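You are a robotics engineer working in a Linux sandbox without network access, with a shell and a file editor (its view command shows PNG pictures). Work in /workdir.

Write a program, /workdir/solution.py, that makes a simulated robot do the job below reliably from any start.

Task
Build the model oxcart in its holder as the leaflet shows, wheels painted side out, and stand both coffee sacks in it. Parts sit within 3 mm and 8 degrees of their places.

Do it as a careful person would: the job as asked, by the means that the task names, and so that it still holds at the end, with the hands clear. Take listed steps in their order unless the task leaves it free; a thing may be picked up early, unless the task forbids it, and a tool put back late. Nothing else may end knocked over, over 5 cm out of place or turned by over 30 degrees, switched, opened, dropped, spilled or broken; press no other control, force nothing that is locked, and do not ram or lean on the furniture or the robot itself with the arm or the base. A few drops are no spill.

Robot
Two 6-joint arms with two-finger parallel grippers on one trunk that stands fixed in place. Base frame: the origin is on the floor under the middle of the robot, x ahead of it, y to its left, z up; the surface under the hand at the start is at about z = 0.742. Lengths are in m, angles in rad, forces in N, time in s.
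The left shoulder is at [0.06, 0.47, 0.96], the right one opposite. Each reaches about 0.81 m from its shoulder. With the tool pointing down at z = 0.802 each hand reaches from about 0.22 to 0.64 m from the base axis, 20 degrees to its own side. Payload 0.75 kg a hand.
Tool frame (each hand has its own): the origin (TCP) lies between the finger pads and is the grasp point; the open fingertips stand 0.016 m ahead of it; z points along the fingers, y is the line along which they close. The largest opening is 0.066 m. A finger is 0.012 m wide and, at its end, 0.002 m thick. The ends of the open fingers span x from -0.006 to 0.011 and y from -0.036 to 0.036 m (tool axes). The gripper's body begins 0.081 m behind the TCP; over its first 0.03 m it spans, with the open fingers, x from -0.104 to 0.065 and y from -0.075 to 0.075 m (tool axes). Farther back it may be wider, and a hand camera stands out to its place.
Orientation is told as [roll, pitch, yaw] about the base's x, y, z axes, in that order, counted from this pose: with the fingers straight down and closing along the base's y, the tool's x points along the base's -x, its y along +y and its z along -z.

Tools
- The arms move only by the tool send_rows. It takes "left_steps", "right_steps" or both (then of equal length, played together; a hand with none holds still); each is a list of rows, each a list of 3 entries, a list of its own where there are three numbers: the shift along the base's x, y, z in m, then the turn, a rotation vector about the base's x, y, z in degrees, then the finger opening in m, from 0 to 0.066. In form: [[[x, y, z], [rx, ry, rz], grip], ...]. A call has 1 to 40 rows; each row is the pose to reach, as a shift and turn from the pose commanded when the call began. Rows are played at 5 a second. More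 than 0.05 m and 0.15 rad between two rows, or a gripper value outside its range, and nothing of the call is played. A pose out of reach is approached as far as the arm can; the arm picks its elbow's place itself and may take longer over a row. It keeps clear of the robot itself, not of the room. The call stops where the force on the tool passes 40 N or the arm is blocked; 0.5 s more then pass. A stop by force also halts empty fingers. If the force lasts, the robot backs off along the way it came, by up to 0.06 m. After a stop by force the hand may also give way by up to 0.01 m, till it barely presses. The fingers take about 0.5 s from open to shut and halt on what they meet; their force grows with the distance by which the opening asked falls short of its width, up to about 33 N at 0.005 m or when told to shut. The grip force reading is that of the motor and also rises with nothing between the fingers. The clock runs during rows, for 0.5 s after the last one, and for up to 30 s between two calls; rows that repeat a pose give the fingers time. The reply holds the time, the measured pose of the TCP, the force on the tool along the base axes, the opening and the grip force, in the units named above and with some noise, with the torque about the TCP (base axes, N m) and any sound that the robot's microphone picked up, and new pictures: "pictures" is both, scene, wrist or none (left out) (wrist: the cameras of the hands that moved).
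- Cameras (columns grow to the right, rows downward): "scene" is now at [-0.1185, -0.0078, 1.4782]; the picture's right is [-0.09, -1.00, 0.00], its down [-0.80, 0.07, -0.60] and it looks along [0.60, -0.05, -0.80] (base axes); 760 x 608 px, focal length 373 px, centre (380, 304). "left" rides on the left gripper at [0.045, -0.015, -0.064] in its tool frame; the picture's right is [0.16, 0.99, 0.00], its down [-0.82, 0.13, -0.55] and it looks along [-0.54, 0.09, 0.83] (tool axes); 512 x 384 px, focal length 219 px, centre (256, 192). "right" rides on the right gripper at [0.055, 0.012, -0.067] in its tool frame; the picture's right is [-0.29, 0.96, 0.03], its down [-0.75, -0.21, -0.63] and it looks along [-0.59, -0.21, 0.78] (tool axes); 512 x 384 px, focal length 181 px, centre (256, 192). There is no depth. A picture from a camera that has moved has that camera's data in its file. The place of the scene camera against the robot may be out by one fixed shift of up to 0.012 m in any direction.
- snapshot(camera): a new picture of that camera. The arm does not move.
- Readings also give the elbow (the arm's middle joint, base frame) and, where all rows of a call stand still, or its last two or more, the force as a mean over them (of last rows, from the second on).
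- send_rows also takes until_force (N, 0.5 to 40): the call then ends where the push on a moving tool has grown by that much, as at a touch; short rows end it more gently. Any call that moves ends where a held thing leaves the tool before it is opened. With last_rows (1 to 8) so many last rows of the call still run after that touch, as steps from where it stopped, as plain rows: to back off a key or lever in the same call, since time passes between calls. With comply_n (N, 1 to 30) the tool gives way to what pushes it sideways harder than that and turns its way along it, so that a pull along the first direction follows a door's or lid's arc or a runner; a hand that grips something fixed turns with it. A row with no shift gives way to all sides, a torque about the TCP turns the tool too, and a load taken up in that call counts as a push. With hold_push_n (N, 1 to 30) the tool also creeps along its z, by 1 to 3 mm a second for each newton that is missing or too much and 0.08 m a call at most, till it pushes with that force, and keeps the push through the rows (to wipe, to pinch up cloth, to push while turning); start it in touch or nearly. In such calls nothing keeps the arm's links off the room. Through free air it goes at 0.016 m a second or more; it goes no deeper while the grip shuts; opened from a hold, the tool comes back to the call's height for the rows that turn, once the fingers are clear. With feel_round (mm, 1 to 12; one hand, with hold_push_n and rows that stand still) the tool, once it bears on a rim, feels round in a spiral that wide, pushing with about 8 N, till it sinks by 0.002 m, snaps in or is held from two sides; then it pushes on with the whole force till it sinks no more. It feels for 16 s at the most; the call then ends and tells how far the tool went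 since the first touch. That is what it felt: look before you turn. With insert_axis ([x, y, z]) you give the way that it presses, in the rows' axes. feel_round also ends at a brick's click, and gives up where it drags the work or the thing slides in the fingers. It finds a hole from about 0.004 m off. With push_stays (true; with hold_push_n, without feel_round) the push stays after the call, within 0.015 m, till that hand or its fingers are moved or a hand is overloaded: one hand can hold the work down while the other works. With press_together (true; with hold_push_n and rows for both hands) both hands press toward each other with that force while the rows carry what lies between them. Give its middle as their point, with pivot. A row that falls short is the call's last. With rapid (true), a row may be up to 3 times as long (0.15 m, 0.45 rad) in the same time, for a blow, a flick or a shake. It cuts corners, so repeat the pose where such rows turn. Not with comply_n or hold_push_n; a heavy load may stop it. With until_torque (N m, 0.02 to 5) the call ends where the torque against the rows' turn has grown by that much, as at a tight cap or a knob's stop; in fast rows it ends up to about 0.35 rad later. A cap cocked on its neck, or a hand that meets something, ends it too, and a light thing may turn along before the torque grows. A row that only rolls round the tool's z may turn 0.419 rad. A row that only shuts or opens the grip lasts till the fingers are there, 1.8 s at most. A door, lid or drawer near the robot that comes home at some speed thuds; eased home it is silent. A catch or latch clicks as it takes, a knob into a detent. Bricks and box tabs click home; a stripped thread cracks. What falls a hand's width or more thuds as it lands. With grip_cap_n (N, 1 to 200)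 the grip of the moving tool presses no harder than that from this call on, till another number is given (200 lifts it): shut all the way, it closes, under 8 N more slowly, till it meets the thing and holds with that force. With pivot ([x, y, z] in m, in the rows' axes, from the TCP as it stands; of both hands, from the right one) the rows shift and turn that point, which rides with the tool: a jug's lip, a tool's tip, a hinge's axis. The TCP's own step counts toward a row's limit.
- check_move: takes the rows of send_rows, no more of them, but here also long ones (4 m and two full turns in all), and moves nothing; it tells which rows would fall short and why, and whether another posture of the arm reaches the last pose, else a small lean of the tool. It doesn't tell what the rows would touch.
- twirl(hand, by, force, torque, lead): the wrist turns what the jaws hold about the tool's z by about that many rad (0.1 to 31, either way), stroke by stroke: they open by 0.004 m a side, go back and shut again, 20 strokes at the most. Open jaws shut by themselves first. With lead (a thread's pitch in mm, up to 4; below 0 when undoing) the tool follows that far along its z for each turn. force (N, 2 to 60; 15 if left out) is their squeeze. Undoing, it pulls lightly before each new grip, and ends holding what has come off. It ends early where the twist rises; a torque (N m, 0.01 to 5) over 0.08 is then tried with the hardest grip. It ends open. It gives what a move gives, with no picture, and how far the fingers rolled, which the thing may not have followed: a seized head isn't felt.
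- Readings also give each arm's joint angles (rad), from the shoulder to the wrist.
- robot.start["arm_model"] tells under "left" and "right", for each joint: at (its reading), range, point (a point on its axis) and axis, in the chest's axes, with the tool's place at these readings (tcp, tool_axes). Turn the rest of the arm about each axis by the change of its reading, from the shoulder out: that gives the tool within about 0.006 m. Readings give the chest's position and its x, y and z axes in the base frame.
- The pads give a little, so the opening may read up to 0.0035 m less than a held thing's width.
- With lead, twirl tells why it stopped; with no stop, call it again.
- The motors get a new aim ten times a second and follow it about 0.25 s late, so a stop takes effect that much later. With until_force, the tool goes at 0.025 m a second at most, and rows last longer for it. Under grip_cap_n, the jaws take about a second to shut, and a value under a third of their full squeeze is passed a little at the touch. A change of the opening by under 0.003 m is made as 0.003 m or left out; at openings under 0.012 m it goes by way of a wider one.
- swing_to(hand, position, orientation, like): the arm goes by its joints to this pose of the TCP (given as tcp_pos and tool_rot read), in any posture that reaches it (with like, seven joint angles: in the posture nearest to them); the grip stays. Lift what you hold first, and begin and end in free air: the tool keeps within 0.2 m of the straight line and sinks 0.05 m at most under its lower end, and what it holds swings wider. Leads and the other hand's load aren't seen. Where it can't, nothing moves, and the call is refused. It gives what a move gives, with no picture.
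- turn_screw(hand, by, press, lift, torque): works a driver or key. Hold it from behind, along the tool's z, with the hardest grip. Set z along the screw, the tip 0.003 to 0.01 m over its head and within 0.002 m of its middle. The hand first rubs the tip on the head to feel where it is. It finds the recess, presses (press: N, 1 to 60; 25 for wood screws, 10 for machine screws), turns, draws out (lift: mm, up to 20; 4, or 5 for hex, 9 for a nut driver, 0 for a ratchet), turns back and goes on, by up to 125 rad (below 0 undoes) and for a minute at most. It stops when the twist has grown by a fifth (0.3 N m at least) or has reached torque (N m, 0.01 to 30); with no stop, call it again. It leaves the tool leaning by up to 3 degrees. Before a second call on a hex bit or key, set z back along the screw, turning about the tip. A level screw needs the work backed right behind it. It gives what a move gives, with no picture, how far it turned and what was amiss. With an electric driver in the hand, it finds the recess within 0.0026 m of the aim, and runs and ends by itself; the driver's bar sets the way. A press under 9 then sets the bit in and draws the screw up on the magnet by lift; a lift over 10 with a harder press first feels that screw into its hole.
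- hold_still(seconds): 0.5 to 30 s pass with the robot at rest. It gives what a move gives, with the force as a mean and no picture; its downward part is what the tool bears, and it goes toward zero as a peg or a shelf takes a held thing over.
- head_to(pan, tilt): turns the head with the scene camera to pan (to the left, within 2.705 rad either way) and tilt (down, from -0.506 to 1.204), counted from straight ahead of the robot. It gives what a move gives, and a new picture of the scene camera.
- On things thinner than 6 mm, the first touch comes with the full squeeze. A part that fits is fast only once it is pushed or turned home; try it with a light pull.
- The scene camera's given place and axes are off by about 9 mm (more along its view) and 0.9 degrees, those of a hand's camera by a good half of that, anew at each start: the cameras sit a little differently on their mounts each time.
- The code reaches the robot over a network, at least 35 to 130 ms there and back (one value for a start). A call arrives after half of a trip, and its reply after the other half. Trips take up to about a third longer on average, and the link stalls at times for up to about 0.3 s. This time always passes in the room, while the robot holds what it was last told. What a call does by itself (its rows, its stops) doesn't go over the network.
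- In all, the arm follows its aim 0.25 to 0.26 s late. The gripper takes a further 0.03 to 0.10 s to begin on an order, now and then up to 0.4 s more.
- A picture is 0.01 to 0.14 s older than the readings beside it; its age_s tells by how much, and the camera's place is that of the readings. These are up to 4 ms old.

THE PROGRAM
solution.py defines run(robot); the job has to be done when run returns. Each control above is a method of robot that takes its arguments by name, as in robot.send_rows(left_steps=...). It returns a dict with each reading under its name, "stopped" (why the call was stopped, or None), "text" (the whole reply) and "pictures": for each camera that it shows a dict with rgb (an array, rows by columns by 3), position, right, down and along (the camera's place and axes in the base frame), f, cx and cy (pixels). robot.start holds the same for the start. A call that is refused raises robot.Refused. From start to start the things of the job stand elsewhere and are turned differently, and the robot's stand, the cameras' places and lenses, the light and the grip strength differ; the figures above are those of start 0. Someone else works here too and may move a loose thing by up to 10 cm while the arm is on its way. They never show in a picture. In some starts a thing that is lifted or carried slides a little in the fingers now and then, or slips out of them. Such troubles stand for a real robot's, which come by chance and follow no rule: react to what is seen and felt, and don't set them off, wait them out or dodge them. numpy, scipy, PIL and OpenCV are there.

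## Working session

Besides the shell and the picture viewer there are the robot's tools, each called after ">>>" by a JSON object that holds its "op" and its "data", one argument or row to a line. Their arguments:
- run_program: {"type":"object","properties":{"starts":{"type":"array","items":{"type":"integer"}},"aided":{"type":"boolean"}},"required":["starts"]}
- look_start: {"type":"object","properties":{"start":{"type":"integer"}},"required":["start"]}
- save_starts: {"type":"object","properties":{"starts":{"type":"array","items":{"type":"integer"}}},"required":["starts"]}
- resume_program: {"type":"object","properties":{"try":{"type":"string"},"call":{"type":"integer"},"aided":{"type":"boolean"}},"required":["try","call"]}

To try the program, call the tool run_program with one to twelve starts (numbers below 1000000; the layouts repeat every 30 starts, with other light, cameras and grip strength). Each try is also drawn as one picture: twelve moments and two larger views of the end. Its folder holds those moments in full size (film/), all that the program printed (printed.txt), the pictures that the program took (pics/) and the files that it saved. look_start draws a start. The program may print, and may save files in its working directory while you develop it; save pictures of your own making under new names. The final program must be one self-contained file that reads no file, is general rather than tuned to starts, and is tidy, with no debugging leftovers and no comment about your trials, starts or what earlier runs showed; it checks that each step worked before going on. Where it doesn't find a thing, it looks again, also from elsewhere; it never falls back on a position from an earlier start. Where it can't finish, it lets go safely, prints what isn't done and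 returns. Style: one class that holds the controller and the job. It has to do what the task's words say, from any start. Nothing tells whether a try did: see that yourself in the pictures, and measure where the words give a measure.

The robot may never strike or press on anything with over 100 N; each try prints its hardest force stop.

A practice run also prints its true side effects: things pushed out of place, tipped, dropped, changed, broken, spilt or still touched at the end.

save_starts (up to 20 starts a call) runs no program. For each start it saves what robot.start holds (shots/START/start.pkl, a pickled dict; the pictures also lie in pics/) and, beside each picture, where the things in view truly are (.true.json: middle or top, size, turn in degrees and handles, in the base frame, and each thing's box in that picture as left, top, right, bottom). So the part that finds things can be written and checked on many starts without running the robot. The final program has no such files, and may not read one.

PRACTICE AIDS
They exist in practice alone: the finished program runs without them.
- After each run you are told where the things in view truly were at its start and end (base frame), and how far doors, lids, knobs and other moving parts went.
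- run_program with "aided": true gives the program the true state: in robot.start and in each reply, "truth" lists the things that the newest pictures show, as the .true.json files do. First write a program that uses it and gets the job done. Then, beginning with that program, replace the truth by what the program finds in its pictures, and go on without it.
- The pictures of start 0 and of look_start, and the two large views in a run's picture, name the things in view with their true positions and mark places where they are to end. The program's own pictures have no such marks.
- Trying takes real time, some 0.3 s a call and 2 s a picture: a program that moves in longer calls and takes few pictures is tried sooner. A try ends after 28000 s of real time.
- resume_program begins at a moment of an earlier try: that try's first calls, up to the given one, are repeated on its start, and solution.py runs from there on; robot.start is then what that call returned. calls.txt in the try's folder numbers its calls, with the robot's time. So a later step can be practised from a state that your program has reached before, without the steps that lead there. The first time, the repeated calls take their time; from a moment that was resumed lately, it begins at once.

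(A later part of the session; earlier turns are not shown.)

View /workdir/tmp/m.png

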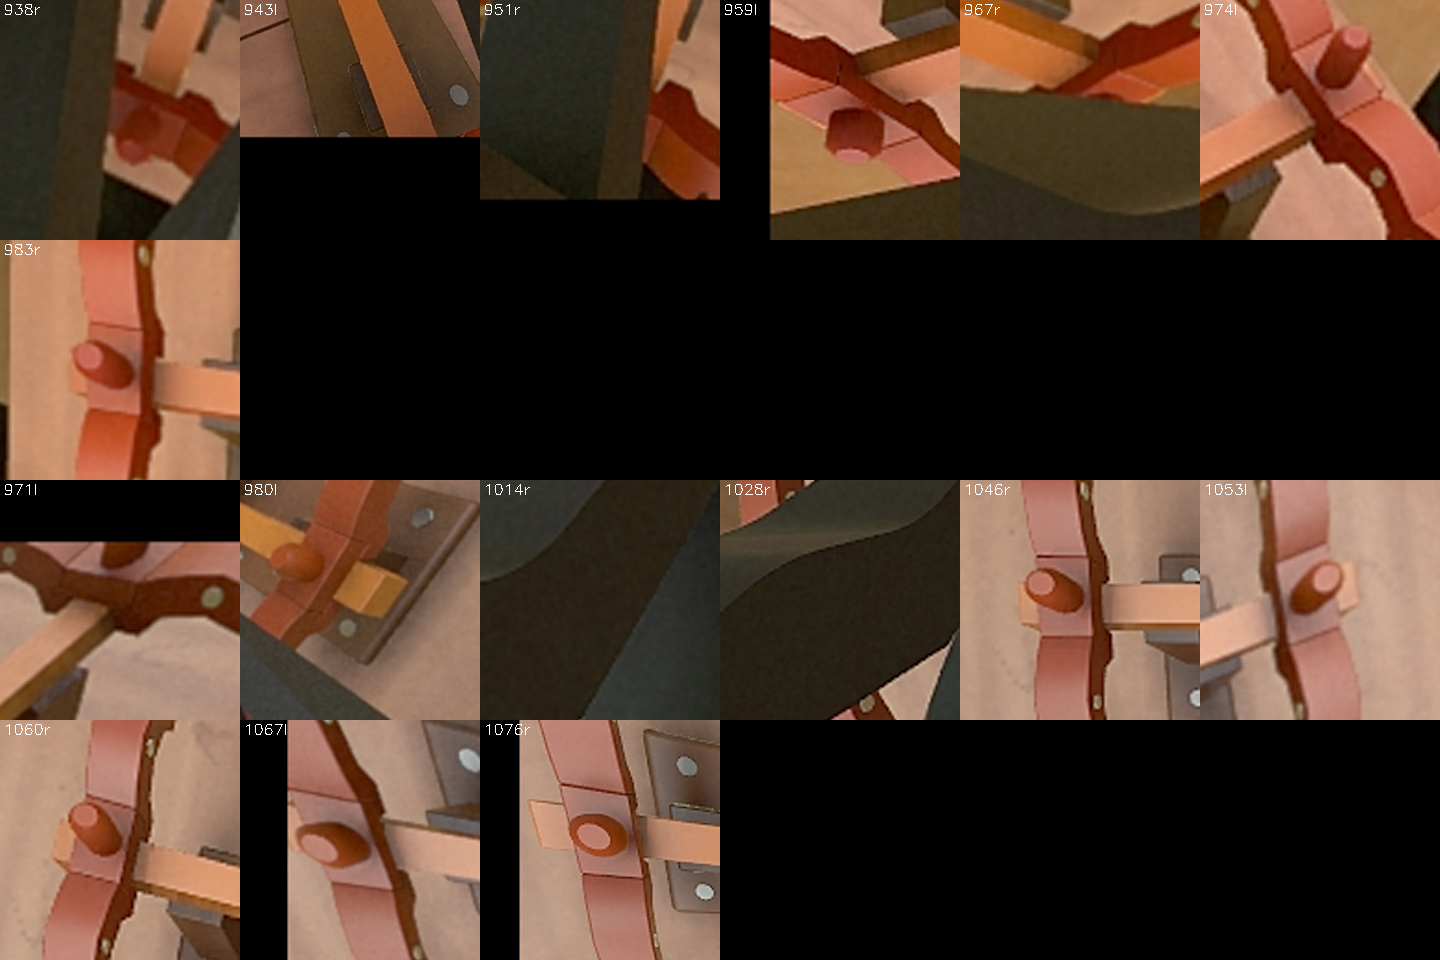

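```bash
cd /workdir && cat src/50_class.py src/75_act.py
```

```text
# ---------------------------------------------------------------- the controller and the job

# The tuning's entries: the model's size, the cart's place and yaw, the cameras' mounts and the joints' offsets.
SCALE, CART = 0, slice(1, 5)
MOUNT = {"scene": slice(5, 11), "left": slice(11, 17), "right": slice(17, 23)}
OFFSETS = {"left": slice(23, 29), "right": slice(29, 35)}
FIRST_DOUBT = np.r_[50, 20, 20, 8, 50, 6, 6, 12, 12, 12, 12, [0] * 12, [20, 6, 6, 40, 15, 40] * 2] * 1e-3
# How far each joint strays from its offset from one posture to the next.
STRAY = np.array([1.2, 1.0, 1.0, 3.0, 3.0, 3.0]) * 1e-3
# How far a body may be from where it is thought to be, in mm and degrees; in the tool's axes if it is held.
FIXED, SEATED = (0.01,) * 6, (0.8, 0.8, 0.3, 1.2, 1.2, 3)
IN_BLOCK, LYING, ASKEW = (1.5, 1.5, 1, 0.7, 0.7, 1), (3, 3, 1, 0.7, 0.7, 5), (5, 5, 5, 10, 10, 10)
JUST_TAKEN, HELD, LET_GO = (2, 1, 2, 3, 6, 3), (0.8, 0.5, 0.8, 1.5, 3, 1.5), (1.5, 1.5, 2, 3, 3, 4)
# The share of a body's outline that must be found for it to count as seen.
SHOWS = 0.45
# The share of its edges that stand out at all, where many run between faces of one colour.
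PLAIN_EDGES = {"post": 0.72}
# The gap in mm that a watching hand keeps, and the miss in m beyond which a move counts as held back.
BERTH, FAR_OFF = 15, 0.009


class Trouble(Exception):
    """A step went wrong; it may be tried again."""


class OxcartBuilder:
    """Keeps a model of the table up to date from the pictures, plans in it, and checks each step by sight."""

    def __init__(self, robot):
        self.robot = robot
        self.rng = np.random.default_rng(1)
        self.arms = {side: Record(side=side, grip=WIDE, held=None, width=0.0, stray=np.zeros(6), way=np.zeros(6, int),
                                  bias=np.zeros((2, 6))) for side in SIDES}
        self.tuning = np.zeros(35)
        self.tuning[SCALE] = 1
        self.table, self.berth = 0.742, BERTH
        self.bodies, self.latest = [], {}
        self.add_body("base plate", np.eye(4), 1)
        self.note(robot.start)
        for arm in self.arms.values():
            arm.aim = arm.read + lead(arm.read).mean(axis=0)
            arm.mount = inverse(links(arm.side, arm.read)[2]) @ self.stated_eye(robot.start["pictures"][arm.side])

    def order(self, control, **arguments):
        """Calls one of the robot's controls and notes the readings in its reply."""
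        try:
            return self.note(control(**arguments))
        except self.robot.Refused as refusal:
            raise Trouble(str(refusal)) from refusal

    # ------------------------------------------------------------ what is where

    def note(self, reply):
        for side, arm in self.arms.items():
            if side + "_finger_gap" in reply:
                coarse = np.delete(reply[side + "_joint angles"], 2) * READING_SIGNS[side]
                fine = joints_for(side, pose(links(side, coarse)[2][:3, :3], reply[side + "_tcp_pos"]))
                arm.read = fine if np.abs(fine - coarse).max() < 0.004 else coarse
                arm.gap = reply[side + "_finger_gap"]
        return reply

    @property
    def mm(self):
        """One millimetre of the models, in metres."""
        return self.tuning[SCALE] * MM

    def joints(self, arm):
        return arm.read + self.tuning[OFFSETS[arm.side]] + arm.stray

    def tool(self, arm):
        return links(arm.side, self.joints(arm))[2]

    def where(self, body):
        return self.tool(body.holder) @ body.pose if body.holder else body.pose

    def solid(self, body, frame=None):
        return body.shape, scaled(self.where(body) if frame is None else frame, body.size or self.tuning[SCALE])

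    def robot_solids(self, side):
        return arm_solids(side, self.joints(self.arms[side]), self.arms[side].gap)

    def scenery(self, *without):
        return [self.solid(body) for body in self.bodies
                if body.known and not body.holder and not any(body is other for other in without)]

    def obstacles(self, arm):
        """All that the arm keeps clear of, a missing body's last place included."""
        return [self.solid(body) for body in self.bodies
                if body.pose is not None and body.holder is not arm] + self.robot_solids(OTHER[arm.side])

    def carried(self, stand):
        return [body for body in self.bodies if body.stocked is stand]

    def loose_parts(self):
        return [body for body in self.bodies
                if body.kind in GRIPS and body.known and not (body.entered or body.stocked or body.holder)]

    def middle(self, body):
        return apply(self.solid(body)[1], body.shape.middle)

    def room(self, movers, obstacles, far=20.0):
        """The least gap in mm from the movers to the obstacles and the table."""
        lowest = min(apply(matrix, shape.corners)[:, 2].min() for shape, matrix in movers)
        return clearance(movers, obstacles, min(far, (lowest - self.table) / MM))

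    def overhang(self, points):
        """How far points lie beyond the part of the table that is sure to be there."""
        return (points[..., :2] @ self.tabletop[:, :2].T + self.tabletop[:, 2]).max(axis=-1)

    def arm_room(self, arm, joints, obstacles, far=20.0):
        movers = arm_solids(arm.side, joints, arm.gap)[:4]
        if arm.held:
            movers.append(self.solid(arm.held, links(arm.side, joints)[2] @ arm.held.pose))
        return self.room(movers, obstacles, far)

    def add_body(self, kind, frame=None, size=None):
        body = Record(kind=kind, shape=SHAPES[kind], pose=frame, holder=None, known=frame is not None,
                      size=size, home=None, entered=None, stand=None, stocked=None, origin=None,
                      signs=0, setbacks=0, mishaps=[], pressed=False)
        self.bodies.append(body)
        return body

    # ------------------------------------------------------------ moving

    def play(self, arm, aims):
        """Sends joint aims as rows."""
        steps = [arm.aim]
        for joints in aims:
            twist = twist_between(links(arm.side, steps[-1])[2], links(arm.side, joints)[2])
            count = 2 + int(max(norm(twist[:3]) / 0.045, norm(twist[3:]) / 0.14))
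            steps += list(np.linspace(steps[-1], joints, count)[1:])
        for first in range(1, len(steps), 40):
            part, start = steps[first:first + 40], links(arm.side, arm.aim)[2]
            twists = [twist_between(start, links(arm.side, joints)[2]) for joints in part]
            rows = [[twist[:3].tolist(), (twist[3:] / DEG).tolist(), float(arm.grip)] for twist in twists]
            reply = self.order(self.robot.send_rows, **{arm.side + "_steps": rows})
            arm.aim = part[-1]
            if reply["stopped"] or np.abs(arm.aim - arm.read).max() > 0.12:
                self.reset_aims()
                raise Trouble(reply["stopped"] or "the arm is held back")

    def follow(self, arm, path, pace=0.03, free=True):
        """Moves along true joint angles, leading each joint by what its friction holds back.

        pace is the tool's way per row. In free air the lag that is left corrects the next move; a large one
        means that the arm was held back, perhaps to keep clear of the other, and that its aim has changed.
        """
        path = np.array([self.joints(arm), *path])
        path = np.vstack([path[:1]] + [np.linspace(a, b, 2 + int(np.abs(b - a).max() / 0.1))[1:]
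                                       for a, b in zip(path, path[1:])])
        tools = [links(arm.side, joints)[2] for joints in path]
        twists = np.array([twist_between(a, b) for a, b in zip(tools, tools[1:])])
        effort = np.r_[0, np.cumsum(np.max([norm(twists[:, :3]) / pace, norm(twists[:, 3:]) / 0.115,
                                            np.abs(np.diff(path, axis=0)).max(axis=1) / 0.16], axis=0) + 1e-6)]
        count = int(effort[-1] + 1.5 * np.sqrt(min(effort[-1], 5))) + 1
        speed = np.minimum(np.minimum(np.arange(count) + 1, count - np.arange(count)), 4)
        wanted = np.array([np.interp(np.cumsum(speed) / speed.sum() * effort[-1], effort, joint) for joint in path.T]).T
        aims, reached, moved = [arm.aim], arm.read.copy(), np.zeros(6, bool)
        for joints in wanted - (path[0] - arm.read):
            moving = np.abs(joints - reached) > np.where(moved & ((joints > reached) == arm.way), 0, 6e-4)
            arm.way = np.where(moving, joints > reached, arm.way)
            aims.append(np.where(moving, joints + np.choose(arm.way, lead(joints) + arm.bias), aims[-1]))
            reached, moved = np.where(moving, joints, reached), moved | moving
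        self.play(arm, aims[1:] + aims[-1:])
        if free and norm((self.tool(arm) - tools[-1])[:3, 3]) > FAR_OFF:
            self.berth = min(self.berth + 10, 3 * BERTH)
            self.reset_aims()
        elif free:
            miss = (reached - arm.read) * moved
            arm.bias = np.clip(arm.bias + miss * np.where(arm.way == [[0], [1]], 0.35, 0.15), -0.012, 0.012)

    def glide(self, arm, *tools, pace=0.012, free=True):
        """Moves the tool in straight lines."""
        frames = [self.tool(arm)]
        for tool in tools:
            start = frames[-1]
            twist = twist_between(start, tool)
            frames += [nudged(start, twist * u) for u in np.linspace(0, 1, 2 + int(norm(twist[:3]) / 0.01))[1:]]
        path = joints_for(arm.side, np.array(frames), strict=False)
        if norm((links(arm.side, path[-1])[2] - frames[-1])[:3, 3]) > 0.01 or np.abs(np.diff(path, axis=0)).max() > 1:
            raise Trouble("out of reach")
        self.follow(arm, path[1:], pace, free)

    def relax(self, arm):
        """Takes back what the arm presses with."""
        self.play(arm, [arm.read + (lead(arm.read) + arm.bias).mean(axis=0)])

    def reach(self, arm, tool, tolerance=1.2):
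        """Glides to a pose, and again until the readings are within so many mm of it or something holds it back."""
        bias = arm.bias
        for attempt in range(5):
            self.glide(arm, tool, pace=0.008)
            miss = norm((self.tool(arm) - tool) @ [*FINGER_TIPS, 1])
            if miss < tolerance * (1 + attempt / 5) * MM:
                return
            if attempt and miss > FAR_OFF:
                raise Trouble("the arm is held back")
        arm.bias = bias
        self.relax(arm)

    def route(self, arm, goal):
        """Joint angles along a clear way to the goal that keeps a load over the table, grown from both ends."""
        start, obstacles = self.joints(arm), self.obstacles(arm)
        ends = [(joints, self.arm_room(arm, joints, obstacles)) for joints in (start, goal)]
        lever = np.array([650, 650, 450, 200, 220, 110])

        def overhang(joints):
            return self.overhang(apply(links(arm.side, joints)[2], FINGER_TIPS)) if arm.held else 0

        def is_clear(a, b, care=1.0):
            allowed = max(0, overhang(start), overhang(goal)) + 0.01 + (1 - care) ** 2
            if max(map(overhang, np.linspace(a, b, 12))) > allowed:
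                return False
            for joints in self.rng.permutation(np.linspace(a, b, 3 + int(norm((b - a) * lever) / 18))):
                margin = min(18 * care, *(min(0.6 * care * room, room - 1) + 0.08 * care * norm((joints - end) * lever)
                                          for end, room in ends))
                if self.arm_room(arm, joints, obstacles, margin + 1) < margin:
                    return False
            return True

        if is_clear(start, goal):
            return [goal]
        trees = [[start]], [[goal]]
        for attempt in range(600):
            grown, other, care = trees[attempt % 2], trees[1 - attempt % 2], 1 - attempt / 900
            path = grown[0] if attempt < 6 else grown[int(len(grown) * self.rng.uniform() ** 2)]
            tool = links(arm.side, path[-1])[2]
            way = (0.045 * (1 + attempt // 2) * UP if attempt < 6
                   else 0.025 * (self.rng.normal(size=3) + UP - tool[:3, 2]))
            joints = joints_for(arm.side, shift(way) @ tool)
            if not np.abs(joints - path[-1]).max() < 1.2 or attempt > 12 and self.rng.uniform() < 0.4:
                joints = path[-1] + self.rng.uniform(size=6) * self.rng.uniform() * (self.parking(arm) - path[-1])
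            if is_clear(path[-1], joints, care):
                grown.append(path + [joints])
                for far in other[:1] + other[1:][-3:]:
                    if is_clear(joints, far[-1], care):
                        whole = grown[-1] + far[::-1]
                        return (whole[::-1] if attempt % 2 else whole)[1:]
        return None

    def travel(self, arm, *goals):
        """Goes to the first of the goals to which there is a way, if need be by way of the parking place."""
        for goal in (*goals, None, *goals):
            route = self.route(arm, self.parking(arm) if goal is None else goal)
            if route:
                fading = np.exp(-norm(route[-1] - self.joints(arm)))
                arm.stray, arm.bias = arm.stray * fading, arm.bias * fading
                self.follow(arm, route)
                if goal is not None:
                    return
        raise Trouble("no clear way")

    def set_grip(self, arm, opening):
        arm.grip = min(opening, WIDE)
        self.play(arm, [arm.aim] * 3)

    @staticmethod
    def parking(arm):
        return np.array([0.0, -0.45, 1.9, 0, 1.4, 0]) + 0.15 * np.sign(SHOULDERS[arm.side][1]) * np.eye(6)[0]

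    def park(self, arm):
        if np.abs(self.joints(arm) - self.parking(arm))[:3].max() > 0.1:
            self.travel(arm, self.parking(arm))

    def make_way(self, arm):
        """Parks the other arm, and this one before it if it bars the way."""
        try:
            self.park(self.arms[OTHER[arm.side]])
        except Trouble:
            self.park(arm)
            self.park(self.arms[OTHER[arm.side]])

    def reset_aims(self):
        """Makes the robot's commanded poses the ones that the rows are counted from."""
        for side, arm in self.arms.items():
            arm.aim = arm.read + lead(arm.read).mean(axis=0)
            tool = links(side, arm.aim)[2]
            r = tool[:3, :3] @ ry(np.pi)
            angles = [np.arctan2(r[2, 1], r[2, 2]), -np.arcsin(r[2, 0]), np.arctan2(r[1, 0], r[0, 0])]
            posture = np.insert(arm.aim * READING_SIGNS[side], 2, 0)
            self.order(self.robot.swing_to, hand=side, position=tool[:3, 3].tolist(),
                       orientation=list(map(float, angles)), like=posture.tolist())

    # ------------------------------------------------------------ handling parts

    @staticmethod
    def matched(kind, frame, reference):
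        """The pose that looks like frame and is turned most like the reference."""
        between = frame[:3, :3].T @ reference[:3, :3]
        angle = np.arctan2(between[1, 0] - between[0, 1], between[0, 0] + between[1, 1])
        return frame @ pose(rz(angle if SYMMETRY[kind] > 4 else angle - wrap(angle, 2 * np.pi / SYMMETRY[kind])))
< truncated lines 293-407 >
...    result.misfit = misfit  # DEV
            return (result.backing - 1.5 / np.sqrt(result.count + 1) - 0.03 * max(misfit - 1.5, 0)
                    - 0.15 * abs(twist_between(first, result.frame)[4]))

        for pivots in ((0,), (-15, 15, -30, 30, -50, 50, -70, 70)):
            for pivot, swing in itertools.product(pivots, swings):
                body.pose = pose(ry(pivot * DEG) @ turn(swing), FINGER_TIPS) @ shift(-FINGER_TIPS) @ first
                results += self.fit(views, [(body, JUST_TAKEN)])
            best = max(results, key=merit)
            if best.score > 0.8:
                break
        self.tried = results  # DEV
        body.pose = best.frame if best.score > 0.5 else first
        return self.look(body, views, HELD, guides)

    def study(self, body, point, scatter, avoid=(), beside=(), guides=()):
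        """Finds how the body sits in the fingers with two more views by the other hand, which stays at the last."""
        watcher, views = self.arms[OTHER[body.holder.side]], []
        for turned in (-20, 45):
            self.peer(watcher, point, self.rng.normal(turned, scatter), 55, 0.14, avoid=avoid, margin=self.berth,
                      subjects=[body, *beside, *guides])
            views.append(self.snap(watcher.side))
        if not self.find_in_hand(body, views + [self.snap(body.holder.side)], guides):
            raise Trouble(f"the {body.kind} doesn't show in the hand")

    def drag(self, body, step):
        """Draws a body over the table with the shut fingertips."""
        arm, views = step.arm, []
        self.make_way(arm)
        for turned in (-30, 30):
            self.peer(arm, self.middle(body), turned, 35, 0.18, subjects=[body, self.cart])
            views.append(self.snap(arm.side))
        if not self.look(body, views, LYING):
            body.known = False
            raise Trouble(f"the {body.kind} isn't where it was")
        arm.width = 0.0
        self.set_grip(arm, 0)
        self.travel(arm, joints_for(arm.side, shift(step.empty[-1]) @ step.tool))
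        self.look(body, views + [self.snap(arm.side)], LYING)
        tool = shift((body.pose - step.frame)[:3, 3]) @ step.tool
        self.reach(arm, shift(step.empty[0]) @ tool)
        self.glide(arm, tool, shift(step.stroke) @ tool, pace=0.003, free=False)
        for other in self.bodies:
            if other is body or other.stocked is body:
                other.pose = shift(step.stroke) @ other.pose
        self.withdraw(arm, step.empty)
        self.seek(body)

    def sweep(self, yoke, step):
        """Draws the held yoke's end over the table, and with it the bodies in its way."""
        arm, back = step.arm, unit(step.loaded[0])
        start = (step.target.depth * self.mm + 0.016) * back
        self.make_way(arm)
        self.travel(arm, joints_for(arm.side, shift(start + 0.025 * UP) @ step.tool, strict=False))
        if not self.look(yoke, [self.snap(arm.side)], HELD):
            raise Trouble("the yoke doesn't show in the hand")
        tool = self.matched(yoke.kind, step.frame, self.where(yoke)) @ inverse(yoke.pose)
        self.reach(arm, shift(start + 0.012 * UP) @ tool)
        self.glide(arm, shift(start) @ tool, tool, pace=0.003, free=False)
        self.withdraw(arm, [0.008 * back, 0.008 * back + 0.03 * UP])
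        for body in step.target.swept:
            body.pose = shift(-step.target.depth * self.mm * back) @ body.pose

    def present(self, body, step):
        """Holds the body out for the other hand, which looks it over."""
        self.make_way(body.holder)
        self.travel(body.holder, joints_for(body.holder.side, step.frame @ inverse(body.pose), strict=False))
        self.study(body, self.middle(body), 8)

    def hand_over(self, body, step):
        """Passes the body to the other hand, unless it turns out to sit otherwise than the plan assumed."""
        assumed = body.pose
        self.present(body, step)
        if (norm((inverse(assumed) - inverse(body.pose)) @ [*FINGER_TIPS, 1]) < 0.004
                and norm(twist_between(assumed, body.pose)[3:]) < 6 * DEG):
            self.pick(body, step)

    def wears_ring(self, arm):
        """Whether something sits round the shut, empty fingers, so that they don't open."""
        if not arm.held and arm.gap < 0.007:
            self.set_grip(arm, 0.014)
        return not arm.held and arm.gap < 0.007

    def pull_off(self, collar, wearer):
        """The other hand holds a collar that has stuck on the fingertips, and these twist themselves out of it."""
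        wearer.held, wearer.width = collar, 0.0
        collar.pose, collar.holder, collar.known = shift(FINGER_ENDS - 0.003 * Z), wearer, True
        self.set_grip(wearer, 0)
        grips = self.grips(collar)
        step = min((self.meeting(collar, grips, SIDES.index(wearer.side), -1, 0, grip)
                    for grip in np.argsort(grips.costs[:-1])[:6]), key=lambda meeting: meeting.cost)
        if np.isfinite(step.cost):
            self.present(collar, step)
            self.grasp(collar, step)
            wearer.held, start = None, self.tool(wearer) @ shift(FINGER_ENDS)
            swings = [pose(turn(12 * DEG * (rz(k * QUARTER) @ X + (-1) ** k * Z)), -0.004 * k * Z) for k in range(16)]
            tools = start @ np.array(swings) @ shift(-FINGER_ENDS)
            with contextlib.suppress(Trouble):
                self.glide(wearer, *tools[np.isfinite(strain(joints_for(wearer.side, tools)))], free=False)
            if not self.wears_ring(wearer):
                return self.find_in_hand(collar, [self.snap(side) for side in SIDES])
            self.relax(wearer)
            self.let_go(step)
            collar.known = False
        raise Trouble("the collar sticks on the fingers")

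    def let_go(self, step):
        self.relax(step.arm)
        self.detach(step.arm)
        self.set_grip(step.arm, step.opening)
        self.withdraw(step.arm, step.empty)

    def lay_down(self, body, step):
        arm = step.arm
        self.make_way(arm)
        self.travel(arm, joints_for(arm.side, shift(step.loaded[-1]) @ step.tool))
        if not self.look(body, [self.snap(arm.side)], HELD) and arm.gap < 0.001:
            raise Trouble(f"the {body.kind} has slipped out")
        tool = self.matched(body.kind, step.frame, self.where(body)) @ inverse(body.pose)
        self.glide(arm, *(shift(way) @ tool for way in [*step.loaded[-2::-1], 0.007 * UP]))
        self.glide(arm, shift(-0.003 * UP) @ tool, pace=0.003, free=False)
        self.let_go(step)

    def guided(self, target, guides):
        """The shift and turn of the way into a place that follow from how its guides stand."""
        mouth = self.goal_frame(target, target.depth)
        nominal, actual = [mouth[:3, 3]], [mouth[:3, 3]]
        if guides:
            frames = [self.matched(guide.kind, self.goal_frame(guide.home), guide.pose) for guide in guides]
            tops = [guide.shape.solids[0][0][:, 2].max() * self.mm * Z for guide in guides]
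            nominal = [apply(frame, top) for frame, top in zip(frames, tops)]
            actual = [apply(guide.pose, top) for guide, top in zip(guides, tops)]
        return np.r_[np.mean(actual, axis=0) - np.mean(nominal, axis=0),
                     0, 0, wrap(bearing(actual[-1] - actual[0]) - bearing(nominal[-1] - nominal[0]))]

    def sag(self, target, views):
        """How far in mm the wheel shows the axle to have rocked down under a push from above."""
        wheels = [self.part_at(LEAFLET[number]) for number in target.locks
                  if target.way[2] and LEAFLET[number].kind == "wheel"]
        return sum(apply(wheel.pose - self.fit(views, [(wheel, LET_GO)])[0].frame, 0.04 * Z)[2]
                   for wheel in wheels) / MM

    def thread(self, body, step, hover):
        """Brings the held body from a height into its place, leg by leg, while the other hand's camera watches."""
        arm, target = step.arm, step.target
        guides = [self.part_at(LEAFLET[number]) for number in target.guides]

        def wanted(height, dither=np.zeros(3)):
            frame = self.matched(body.kind, self.goal_frame(target, height), step.tool @ body.pose)
            frame = frame @ pose(rz(dither[2] / (3 * body.shape.half[0])), dither * [MM, MM, 0])
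            share = np.clip(2.4 * height / target.depth - 1.2, 0, 1)
            return nudged(frame, self.guided(target, guides) * share) @ inverse(body.pose)

        def check():
            views = [self.snap(side) for side in SIDES]
            if not self.look(body, views, HELD, guides):
                raise Trouble(f"the {body.kind} doesn't show in the hand")
            return self.sag(target, views)

        def progress(height):
            rocked = check() - level if self.offset(body, target)[0] < height + 4 else 0
            before, beside, _ = self.offset(body, target)
            return before + 2 * max(rocked - 1, 0), beside

        def advance():
            before, stalls = self.offset(body, target)[0], 0
            while before > step.drop + (2.2 if target.way[2] else 0.3) and stalls < 1 + (before < throat):
                leg = 6.5 + 3 * stalls + 0.15 * (target.depth - before)
                self.glide(arm, wanted(max(before - leg, step.drop - 1.5 - 3 * stalls)), pace=0.004, free=False)
                earlier, (before, beside, _) = before, self.offset(body, target)
                stalls += (earlier - before < 2) + 2 * (beside > 4.5)

        mouth = apply(self.goal_frame(target, min(target.depth + 1, hover)), target.tip * self.mm)
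        avoid = [solid for way in (0, step.loaded[-1], step.empty[-1])
                 for solid in arm_solids(arm.side, joints_for(arm.side, shift(way) @ step.tool), step.opening)]
        throat = target.depth - max(6, target.depth / 4.5)
        misses = jams = level = 0
        for attempt in range(12):
            if attempt % 4 == 0:
                self.study(body, mouth, 3 * attempt, avoid + [self.solid(body)], [self.cart], guides)
            if min(np.add(self.hand_room(arm.side, wanted(step.drop), arm.gap, self.scenery()), (3, 0))) < 0:
                raise Trouble(f"the {body.kind} has turned in the fingers")
            outside, entry = hover > target.depth, max(min(target.depth - 6, hover - 9), step.drop)
            self.glide(arm, wanted(hover), free=outside)
            sag = check()
            level = sag if outside or not attempt else level
            spiral = rz(2.4 * misses + body.setbacks) @ X + self.rng.normal(0, 0.5) * Z
            dither = spiral * np.clip(0.5 * (misses - 1), 0, 2) * outside
            self.glide(arm, wanted(hover - 3, dither), wanted(entry, dither), pace=0.003, free=False)
            left, aside = progress(target.depth - 6)
            if left < target.depth - 2.5 and aside < max(target.leeway, 2.5):
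                advance()
                left, aside = progress(step.drop)
                if left < step.drop + 3.5 and aside < target.leeway + 0.1 * attempt:
                    return
            hover, jams = left + 5, jams + (step.drop + 3.5 < left < target.catch)
            if jams == 2:
                break
            if left > throat + 1:
                hover, misses = target.depth + 6, misses + 1
                self.glide(arm, wanted(target.depth + 3), shift(step.loaded[-1]) @ wanted(step.drop), free=False)
        raise Trouble(f"the {body.kind} doesn't go in")

    def seat(self, body, step, hover):
        """Threads the held body and lets it go; one that is well in is let go even if it hasn't come home."""
        try:
            self.thread(body, step, hover)
        except Trouble:
            self.find_in_hand(body, [self.snap(side) for side in SIDES])
            before, beside, turned = self.offset(body, step.target)
            if before > step.target.catch or beside > 7 or turned > 12:
                raise
            self.withdraw(step.arm, [0.001 * unit(step.loaded[0])])
        body.entered, self.berth = step.target, BERTH
        self.let_go(step)
        if not self.inspect(body, [self.snap(side) for side in SIDES]):
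            raise Trouble(f"the {body.kind} isn't in its place")

    def fit_in(self, body, step):
        self.make_way(step.arm)
        self.travel(step.arm, joints_for(step.arm.side, shift(step.loaded[-1]) @ step.tool))
        body.pressed = False
        self.seat(body, step, step.target.depth + 6)

    def press_home(self, body, step):
        """Grips a body that stands short of its place and pushes it on."""
        body.pressed = True
        self.grasp(body, step)
        self.seat(body, step, self.offset(body, step.target)[0] + 2)

    def inspect(self, body, views):
        """Checks that the body has come home in the place that it has entered; in doubt, again from all round."""
        target, body.home = body.entered, None
        heights = np.linspace(0, self.offset(body, target)[0], 1 + int(max(self.offset(body, target)[0], 0) / 4))
        for limit in (2.0, 2.6):
            body.pose = self.matched(body.kind, self.goal_frame(target), body.pose)
            views = views or self.views_of(self.middle(body), 0.15, [body, self.cart])
            views, results = self.best_views(views, body), []
            for height in heights:
                body.pose = self.matched(body.kind, self.goal_frame(target, height), body.pose)
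                results += self.fit(views, [(body, LET_GO)])
            body.pose = max(results, key=lambda result: result.backing + 0.05 * (result is results[0])).frame
            seen = self.look(body, views, LET_GO)
            before, beside, turned = self.offset(body, target)
            miss = np.hypot(before, beside * min(2 / target.leeway, 1))
            if seen and max(miss, turned / (4.5 if body.kind == "pin" else 2.8)) < limit:
                body.home = target
                return True
            views = None
        body.known = seen
        return False

    def put_away(self, body):
        """Sets a held body down on a free spot as it happens to sit in the fingers."""
        arm, obstacles = body.holder, self.scenery()
        for spot, lean, heading in itertools.product(self.free_spots(body)[0], (0, 30), range(0, 360, 45)):
            tool = pose(aim(heading * DEG, lean * DEG), spot)
            lowest = min(apply(matrix, shape.corners)[:, 2].min()
                         for shape, matrix in fingers_at(tool, arm.gap + 0.01) + [self.solid(body, tool @ body.pose)])
            tool[2, 3] = self.table - lowest
            if self.way_out(arm.side, tool, arm.gap + 0.01, obstacles, [[0.05 * UP]], 0)[0]:
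                self.make_way(arm)
                self.travel(arm, joints_for(arm.side, shift(0.05 * UP) @ tool))
                self.glide(arm, tool, pace=0.004, free=False)
                body.known = False
                return self.let_go(Record(arm=arm, opening=arm.gap + 0.01, empty=[0.05 * UP]))
        raise Trouble(f"nowhere to put the {body.kind}")
```

>>> {"op": "run_program", "data": {
  "starts": [301,325,302,309,312,320]
}}

```text
start 301: the program ran to its end; ended at 2272 s after 1198 calls; force stops 0; side effects: none; picture: runs/048_start301/film.png
truly, at the start (base frame, m): painted wheel middle [0.323, 0.119, 0.744], turned -103.0 degrees; axle collar middle [0.478, 0.205, 0.737], turned -127.0 degrees; painted wheel middle [0.364, -0.226, 0.744], turned -99.0 degrees; axle collar middle [0.575, -0.009, 0.737], turned -146.0 degrees; grooved post middle [0.458, 0.396, 0.782], turned 101.0 degrees; grooved post middle [0.467, 0.351, 0.782], turned 101.0 degrees; grooved post middle [0.476, 0.305, 0.782], turned 5.0 degrees; grooved post middle [0.484, 0.259, 0.782], turned 101.0 degrees; linchpin middle [0.265, 0.431, 0.738], turned 158.0 degrees; linchpin middle [0.322, 0.285, 0.738], turned 135.0 degrees; side board middle [0.488, -0.09, 0.767], turned 8.0 degrees; side board middle [0.498, -0.164, 0.767], turned 8.0 degrees; end board middle [0.493, -0.127, 0.767], turned -172.0 degrees; end board middle [0.503, -0.2, 0.767], turned -172.0 degrees; ox yoke middle [0.583, 0.276, 0.743], turned -104.0 degrees; little coffee sack middle [0.322, -0.338, 0.766], turned 97.0 degrees
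truly, at the end (base frame, m): painted wheel middle [0.455, 0.096, 0.787], turned -174.0 degrees; axle collar middle [0.454, 0.112, 0.787], turned 6.0 degrees; painted wheel middle [0.468, -0.027, 0.787], turned -174.0 degrees; axle collar middle [0.47, -0.042, 0.787], turned 6.0 degrees; grooved post middle [0.514, 0.076, 0.837], turned -172.0 degrees; grooved post middle [0.521, 0.005, 0.837], turned 95.0 degrees; grooved post middle [0.403, 0.064, 0.837], turned -80.0 degrees; grooved post middle [0.41, -0.006, 0.837], turned 3.0 degrees; linchpin middle [0.471, -0.053, 0.791], turned 125.0 degrees; linchpin middle [0.453, 0.122, 0.791], turned 21.0 degrees; linchpin middle [0.293, 0.017, 0.805], turned 7.0 degrees; side board middle [0.459, 0.07, 0.838], turned 6.0 degrees; side board middle [0.466, -0.001, 0.838], turned 6.0 degrees; end board middle [0.518, 0.041, 0.838], turned -84.0 degrees; end board middle [0.407, 0.029, 0.838], turned -84.0 degrees; ox yoke middle [0.294, 0.016, 0.803], turned -84.0 degrees
Setback: the sack isn't in its place.
The oxcart is built.

start 325: the program ran to its end; ended at 1962 s after 1052 calls; force stops 0; side effects: none; picture: runs/048_start325/film.png
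truly, at the start (base frame, m): painted wheel middle [0.29, 0.301, 0.746], turned -96.0 degrees; painted wheel middle [0.271, -0.069, 0.746], turned -99.0 degrees; axle collar middle [0.218, -0.176, 0.738], turned 117.0 degrees; grooved post middle [0.461, 0.485, 0.784], turned 115.0 degrees; grooved post middle [0.482, 0.441, 0.784], turned 115.0 degrees; grooved post middle [0.502, 0.398, 0.784], turned 115.0 degrees; grooved post middle [0.522, 0.354, 0.784], turned 115.0 degrees; linchpin middle [0.649, 0.253, 0.74], turned 164.0 degrees; linchpin middle [0.238, 0.147, 0.74], turned 132.0 degrees; linchpin middle [0.253, 0.093, 0.74], turned -179.0 degrees; side board middle [0.417, -0.111, 0.769], turned 1.0 degrees; side board middle [0.419, -0.188, 0.769], turned 1.0 degrees; end board middle [0.418, -0.15, 0.769], turned -179.0 degrees; end board middle [0.42, -0.226, 0.769], turned -179.0 degrees; ox yoke middle [0.308, 0.54, 0.745], turned 37.0 degrees; little coffee sack middle [0.305, -0.181, 0.768], turned 128.0 degrees
truly, at the end (base frame, m): painted wheel middle [0.464, 0.165, 0.79], turned 175.0 degrees; axle collar middle [0.465, 0.181, 0.79], turned 175.0 degrees; painted wheel middle [0.454, 0.039, 0.79], turned -5.0 degrees; axle collar middle [0.452, 0.022, 0.79], turned 175.0 degrees; grooved post middle [0.519, 0.133, 0.841], turned 175.0 degrees; grooved post middle [0.405, 0.143, 0.841], turned -93.0 degrees; grooved post middle [0.513, 0.061, 0.841], turned 85.0 degrees; grooved post middle [0.399, 0.07, 0.841], turned -7.0 degrees; linchpin middle [0.285, 0.116, 0.808], turned 176.0 degrees; linchpin middle [0.466, 0.192, 0.793], turned 10.0 degrees; linchpin middle [0.451, 0.012, 0.793], turned 107.0 degrees; side board middle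 [0.456, 0.065, 0.843], turned -5.0 degrees; side board middle [0.462, 0.138, 0.843], turned 175.0 degrees; end board middle [0.516, 0.097, 0.843], turned -95.0 degrees; end board middle [0.402, 0.107, 0.843], turned 85.0 degrees; ox yoke middle [0.285, 0.116, 0.806], turned 86.0 degrees
The oxcart is built.

start 302: the program ran to its end; ended at 2219 s after 1085 calls; force stops 0; side effects: none; picture: runs/048_start302/film.png
truly, at the start (base frame, m): painted wheel middle [0.367, 0.311, 0.752], turned 91.0 degrees; axle collar middle [0.359, 0.169, 0.744], turned -78.0 degrees; painted wheel middle [0.335, -0.013, 0.752], turned 77.0 degrees; axle collar middle [0.335, -0.214, 0.744], turned -130.0 degrees; grooved post middle [0.595, 0.384, 0.793], turned 69.0 degrees; grooved post middle [0.577, 0.336, 0.793], turned 69.0 degrees; grooved post middle [0.558, 0.289, 0.793], turned 69.0 degrees; grooved post middle [0.54, 0.241, 0.793], turned -27.0 degrees; linchpin middle [0.29, 0.121, 0.746], turned 136.0 degrees; side board middle [0.505, -0.115, 0.777], turned -173.0 degrees; side board middle [0.515, -0.196, 0.777], turned -173.0 degrees; end board middle [0.51, -0.155, 0.777], turned -173.0 degrees; end board middle [0.52, -0.236, 0.777], turned -173.0 degrees; ox yoke middle [0.42, 0.477, 0.751], turned -89.0 degrees; little coffee sack middle [0.292, -0.147, 0.776], turned 120.0 degrees; little coffee sack middle [0.337, -0.268, 0.776], turned -9.0 degrees
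truly, at the end (base frame, m): painted wheel middle [0.513, 0.154, 0.8], turned 175.0 degrees; axle collar middle [0.514, 0.171, 0.8], turned -4.0 degrees; painted wheel middle [0.503, 0.019, 0.8], turned 176.0 degrees; axle collar middle [0.502, 0.002, 0.8], turned 176.0 degrees; grooved post middle [0.449, 0.13, 0.854], turned -91.0 degrees; grooved post middle [0.444, 0.052, 0.854], turned -5.0 degrees; grooved post middle [0.572, 0.122, 0.854], turned 177.0 degrees; grooved post middle [0.567, 0.044, 0.854], turned 85.0 degrees; linchpin middle [0.322, 0.099, 0.819], turned 21.0 degrees; linchpin middle [0.501, -0.01, 0.803], turned 104.0 degrees; linchpin middle [0.515, 0.183, 0.803], turned -47.0 degrees; side board middle [0.511, 0.126, 0.856], turned -4.0 degrees; side board middle [0.506, 0.048, 0.856], turned 176.0 degrees; end board middle [0.448, 0.09, 0.856], turned -94.0 degrees; end board middle [0.57, 0.083, 0.856], turned -94.0 degrees; ox yoke middle [0.322, 0.1, 0.817], turned -92.0 degrees
Setback: the pin isn't where it was.
Setback: the sack isn't where it was.
The oxcart is built.

start 309: the program ran to its end; ended at 2310 s after 1251 calls; force stops 0; side effects: none; picture: runs/048_start309/film.png
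truly, at the start (base frame, m): painted wheel middle [0.345, 0.182, 0.744], turned -170.0 degrees; axle collar middle [0.314, 0.054, 0.737], turned 134.0 degrees; painted wheel middle [0.388, -0.255, 0.744], turned 42.0 degrees; axle collar middle [0.655, -0.138, 0.737], turned 112.0 degrees; grooved post middle [0.558, 0.328, 0.786], turned 135.0 degrees; grooved post middle [0.594, 0.292, 0.786], turned 135.0 degrees; grooved post middle [0.631, 0.255, 0.786], turned 135.0 degrees; grooved post middle [0.667, 0.219, 0.786], turned 135.0 degrees; linchpin middle [0.464, 0.191, 0.738], turned -145.0 degrees; linchpin middle [0.402, 0.027, 0.738], turned 37.0 degrees; linchpin middle [0.475, 0.035, 0.738], turned 169.0 degrees; side board middle [0.521, -0.276, 0.77], turned 19.0 degrees; side board middle [0.548, -0.354, 0.77], turned -161.0 degrees; end board middle [0.535, -0.315, 0.77], turned -161.0 degrees; end board middle [0.562, -0.393, 0.77], turned -161.0 degrees; ox yoke middle [0.383, 0.35, 0.743], turned 41.0 degrees
truly, at the end (base frame, m): painted wheel middle [0.545, 0.012, 0.792], turned -175.0 degrees; axle collar middle [0.559, -0.142, 0.792], turned 5.0 degrees; painted wheel middle [0.558, -0.124, 0.792], turned -175.0 degrees; axle collar middle [0.544, 0.03, 0.792], turned -175.0 degrees; grooved post middle [0.486, -0.023, 0.847], turned -82.0 degrees; grooved post middle [0.494, -0.101, 0.847], turned 4.0 degrees; grooved post middle [0.61, -0.011, 0.847], turned -175.0 degrees; grooved post middle [0.617, -0.089, 0.847], turned 95.0 degrees; linchpin middle [0.543, 0.041, 0.796], turned 6.0 degrees; linchpin middle [0.561, -0.153, 0.796], turned 144.0 degrees; linchpin middle [0.365, -0.074, 0.811], turned 51.0 degrees; side board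 middle [0.556, -0.095, 0.849], turned -174.0 degrees; side board middle [0.547, -0.017, 0.849], turned 5.0 degrees; end board middle [0.613, -0.05, 0.849], turned 95.0 degrees; end board middle [0.491, -0.062, 0.849], turned -85.0 degrees; ox yoke middle [0.365, -0.073, 0.809], turned 96.0 degrees
The oxcart is built.

start 312: the program ran to its end; ended at 2372 s after 1232 calls; force stops 0; side effects: none; picture: runs/048_start312/film.png
truly, at the start (base frame, m): painted wheel middle [0.357, 0.267, 0.759], turned 72.0 degrees; axle collar middle [0.336, 0.388, 0.752], turned -166.0 degrees; painted wheel middle [0.329, -0.131, 0.759], turned -130.0 degrees; axle collar middle [0.287, 0.172, 0.752], turned -135.0 degrees; grooved post middle [0.539, 0.527, 0.799], turned 88.0 degrees; grooved post middle [0.538, 0.478, 0.799], turned -2.0 degrees; grooved post middle [0.536, 0.429, 0.799], turned 88.0 degrees; grooved post middle [0.534, 0.381, 0.799], turned 88.0 degrees; linchpin middle [0.616, 0.158, 0.754], turned 111.0 degrees; linchpin middle [0.522, 0.262, 0.754], turned -62.0 degrees; linchpin middle [0.686, 0.146, 0.754], turned -61.0 degrees; side board middle [0.521, -0.089, 0.783], turned 4.0 degrees; side board middle [0.526, -0.166, 0.783], turned 4.0 degrees; end board middle [0.524, -0.127, 0.783], turned -176.0 degrees; end board middle [0.529, -0.205, 0.783], turned -176.0 degrees; ox yoke middle [0.293, 0.517, 0.759], turned 69.0 degrees
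truly, at the end (base frame, m): painted wheel middle [0.505, 0.172, 0.805], turned -178.0 degrees; axle collar middle [0.504, 0.189, 0.805], turned -178.0 degrees; painted wheel middle [0.509, 0.043, 0.805], turned 2.0 degrees; axle collar middle [0.509, 0.027, 0.805], turned 2.0 degrees; grooved post middle [0.564, 0.147, 0.856], turned -178.0 degrees; grooved post middle [0.567, 0.073, 0.856], turned 92.0 degrees; grooved post middle [0.448, 0.144, 0.856], turned -88.0 degrees; grooved post middle [0.45, 0.069, 0.856], turned 0.0 degrees; linchpin middle [0.509, 0.016, 0.808], turned 151.0 degrees; linchpin middle [0.504, 0.2, 0.808], turned 109.0 degrees; linchpin middle [0.33, 0.103, 0.823], turned 53.0 degrees; side board middle [0.507, 0.145, 0.858], turned -179.0 degrees; side board middle [0.509, 0.071, 0.858], turned -178.0 degrees; end board middle [0.565, 0.11, 0.858], turned -89.0 degrees; end board middle [0.449, 0.107, 0.858], turned -89.0 degrees; ox yoke middle [0.331, 0.103, 0.821], turned 90.0 degrees
Setback: the collar isn't in its place.
Setback: the pin isn't where it was.
The oxcart is built.

start 320: the program ran to its end; ended at 2633 s after 1338 calls; force stops 0; side effects: none; picture: runs/048_start320/film.png
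truly, at the start (base frame, m): painted wheel middle [0.323, 0.132, 0.746], turned -117.0 degrees; axle collar middle [0.59, -0.025, 0.739], turned 136.0 degrees; painted wheel middle [0.308, -0.17, 0.746], turned 4.0 degrees; grooved post middle [0.498, 0.427, 0.784], turned 109.0 degrees; grooved post middle [0.513, 0.383, 0.784], turned 109.0 degrees; grooved post middle [0.529, 0.339, 0.784], turned 109.0 degrees; grooved post middle [0.544, 0.296, 0.784], turned 114.0 degrees; linchpin middle [0.48, 0.177, 0.74], turned 168.0 degrees; linchpin middle [0.54, 0.078, 0.74], turned -174.0 degrees; side board middle [0.498, -0.205, 0.769], turned 19.0 degrees; side board middle [0.521, -0.275, 0.769], turned 19.0 degrees; end board middle [0.509, -0.24, 0.769], turned -161.0 degrees; end board middle [0.533, -0.31, 0.769], turned -161.0 degrees; ox yoke middle [0.34, 0.394, 0.745], turned -148.0 degrees; little coffee sack middle [0.328, -0.284, 0.768], turned 10.0 degrees; little coffee sack middle [0.493, -0.459, 0.768], turned -90.0 degrees
truly, at the end (base frame, m): painted wheel middle [0.451, 0.076, 0.789], turned -176.0 degrees; axle collar middle [0.461, -0.062, 0.789], turned 4.0 degrees; painted wheel middle [0.46, -0.046, 0.789], turned 4.0 degrees; axle collar middle [0.45, 0.092, 0.789], turned -176.0 degrees; grooved post middle [0.509, 0.055, 0.838], turned -176.0 degrees; grooved post middle [0.514, -0.016, 0.838], turned 94.0 degrees; grooved post middle [0.398, 0.047, 0.838], turned -86.0 degrees; grooved post middle [0.403, -0.024, 0.838], turned 2.0 degrees; linchpin middle [0.449, 0.103, 0.792], turned -33.0 degrees; linchpin middle [0.462, -0.072, 0.792], turned -172.0 degrees; side board middle [0.454, 0.051, 0.84], turned -176.0 degrees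; side board middle [0.459, -0.02, 0.84], turned -176.0 degrees; end board middle [0.401, 0.012, 0.84], turned 94.0 degrees; end board middle [0.511, 0.02, 0.84], turned -86.0 degrees; ox yoke middle [0.287, 0.003, 0.804], turned 94.0 degrees; little coffee sack middle [0.432, 0.014, 0.846], turned -153.0 degrees
Setback: the pin isn't in its place.
Setback: the pin has turned in the fingers.
The oxcart is built.
```

```bash
cd /workdir && python dev/meas.py <<'E'
301 w 455 96 787 468 -27 787 c 454 112 787 470 -42 787 o 514 76 837 521 5 837 403 64 837 410 -6 837 p 471 -53 791 453 122 791 293 17 805 s 459 70 838 466 -1 838 e 518 41 838 407 29 838 y 294 16 803
325 w 464 165 790 454 39 790 c 465 181 790 452 22 790 o 519 133 841 405 143 841 513 61 841 399 70 841 p 285 116 808 466 192 793 451 12 793 s 456 65 843 462 138 843 e 516 97 843 402 107 843 y 285 116 806
302 w 513 154 800 503 19 800 c 514 171 800 502 2 800 o 449 130 854 444 52 854 572 122 854 567 44 854 p 322 99 819 501 -10 803 515 183 803 s 511 126 856 506 48 856 e 448 90 856 570 83 856 y 322 100 817
309 w 545 12 792 558 -124 792 c 559 -142 792 544 30 792 o 486 -23 847 494 -101 847 610 -11 847 617 -89 847 p 543 41 796 561 -153 796 365 -74 811 s 556 -95 849 547 -17 849 e 613 -50 849 491 -62 849 y 365 -73 809
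312 w 505 172 805 509 43 805 c 504 189 805 509 27 805 o 564 147 856 567 73 856 448 144 856 450 69 856 p 509 16 808 504 200 808 330 103 823 s 507 145 858 509 71 858 e 565 110 858 449 107 858 y 331 103 821
320 w 451 76 789 460 -46 789 c 461 -62 789 450 92 789 o 509 55 838 514 -16 838 398 47 838 403 -24 838 p 449 103 792 462 -72 792 s 454 51 840 459 -20 840 e 401 12 840 511 20 840 y 287 3 804 k 432 14 846
E
python dev/ends.py 048_301:430,32 048_325:425,105 048_302:475,90 048_309:520,-60 048_312:475,107 048_320:425,13
```

```text
301 scale 0.926 w0.7 w0.7 c0.4 c0.4 o0.6 o0.6 o0.3 o0.6 p0.7 p0.6 p0.7 s0.9 s0.9 e0.9 e0.7 y1.3
325 scale 0.952 w0.2 w0.4 c0.4 c0.6 o0.2 o0.5 o0.1 o0.4 p0.4 p0.5 p0.7 s0.7 s0.2 e0.2 e0.6 y0.3
302 scale 1.018 w0.4 w0.7 c0.7 c0.5 o1.0 o0.6 o0.9 o0.4 p0.7 p0.7 p0.4 s0.7 s0.5 e1.2 e0.9 y0.7
309 scale 1.026 w0.4 w0.3 c1.1 c0.7 o0.8 o0.4 o0.6 o0.1 p0.4 p0.3 p0.6 s0.5 s1.2 e0.3 e0.6 y0.8
312 scale 0.966 w0.5 w1.0 c0.9 c0.7 o0.6 o0.9 o0.9 o0.7 p0.9 p0.5 p0.5 s1.0 s0.9 e0.4 e0.7 y1.1
320 scale 0.923 w0.8 w0.5 c0.7 c0.5 o0.6 o0.5 o0.6 o0.4 p0.5 p0.2 s0.9 s0.7 e0.8 e0.6 y0.2 k0.6
```

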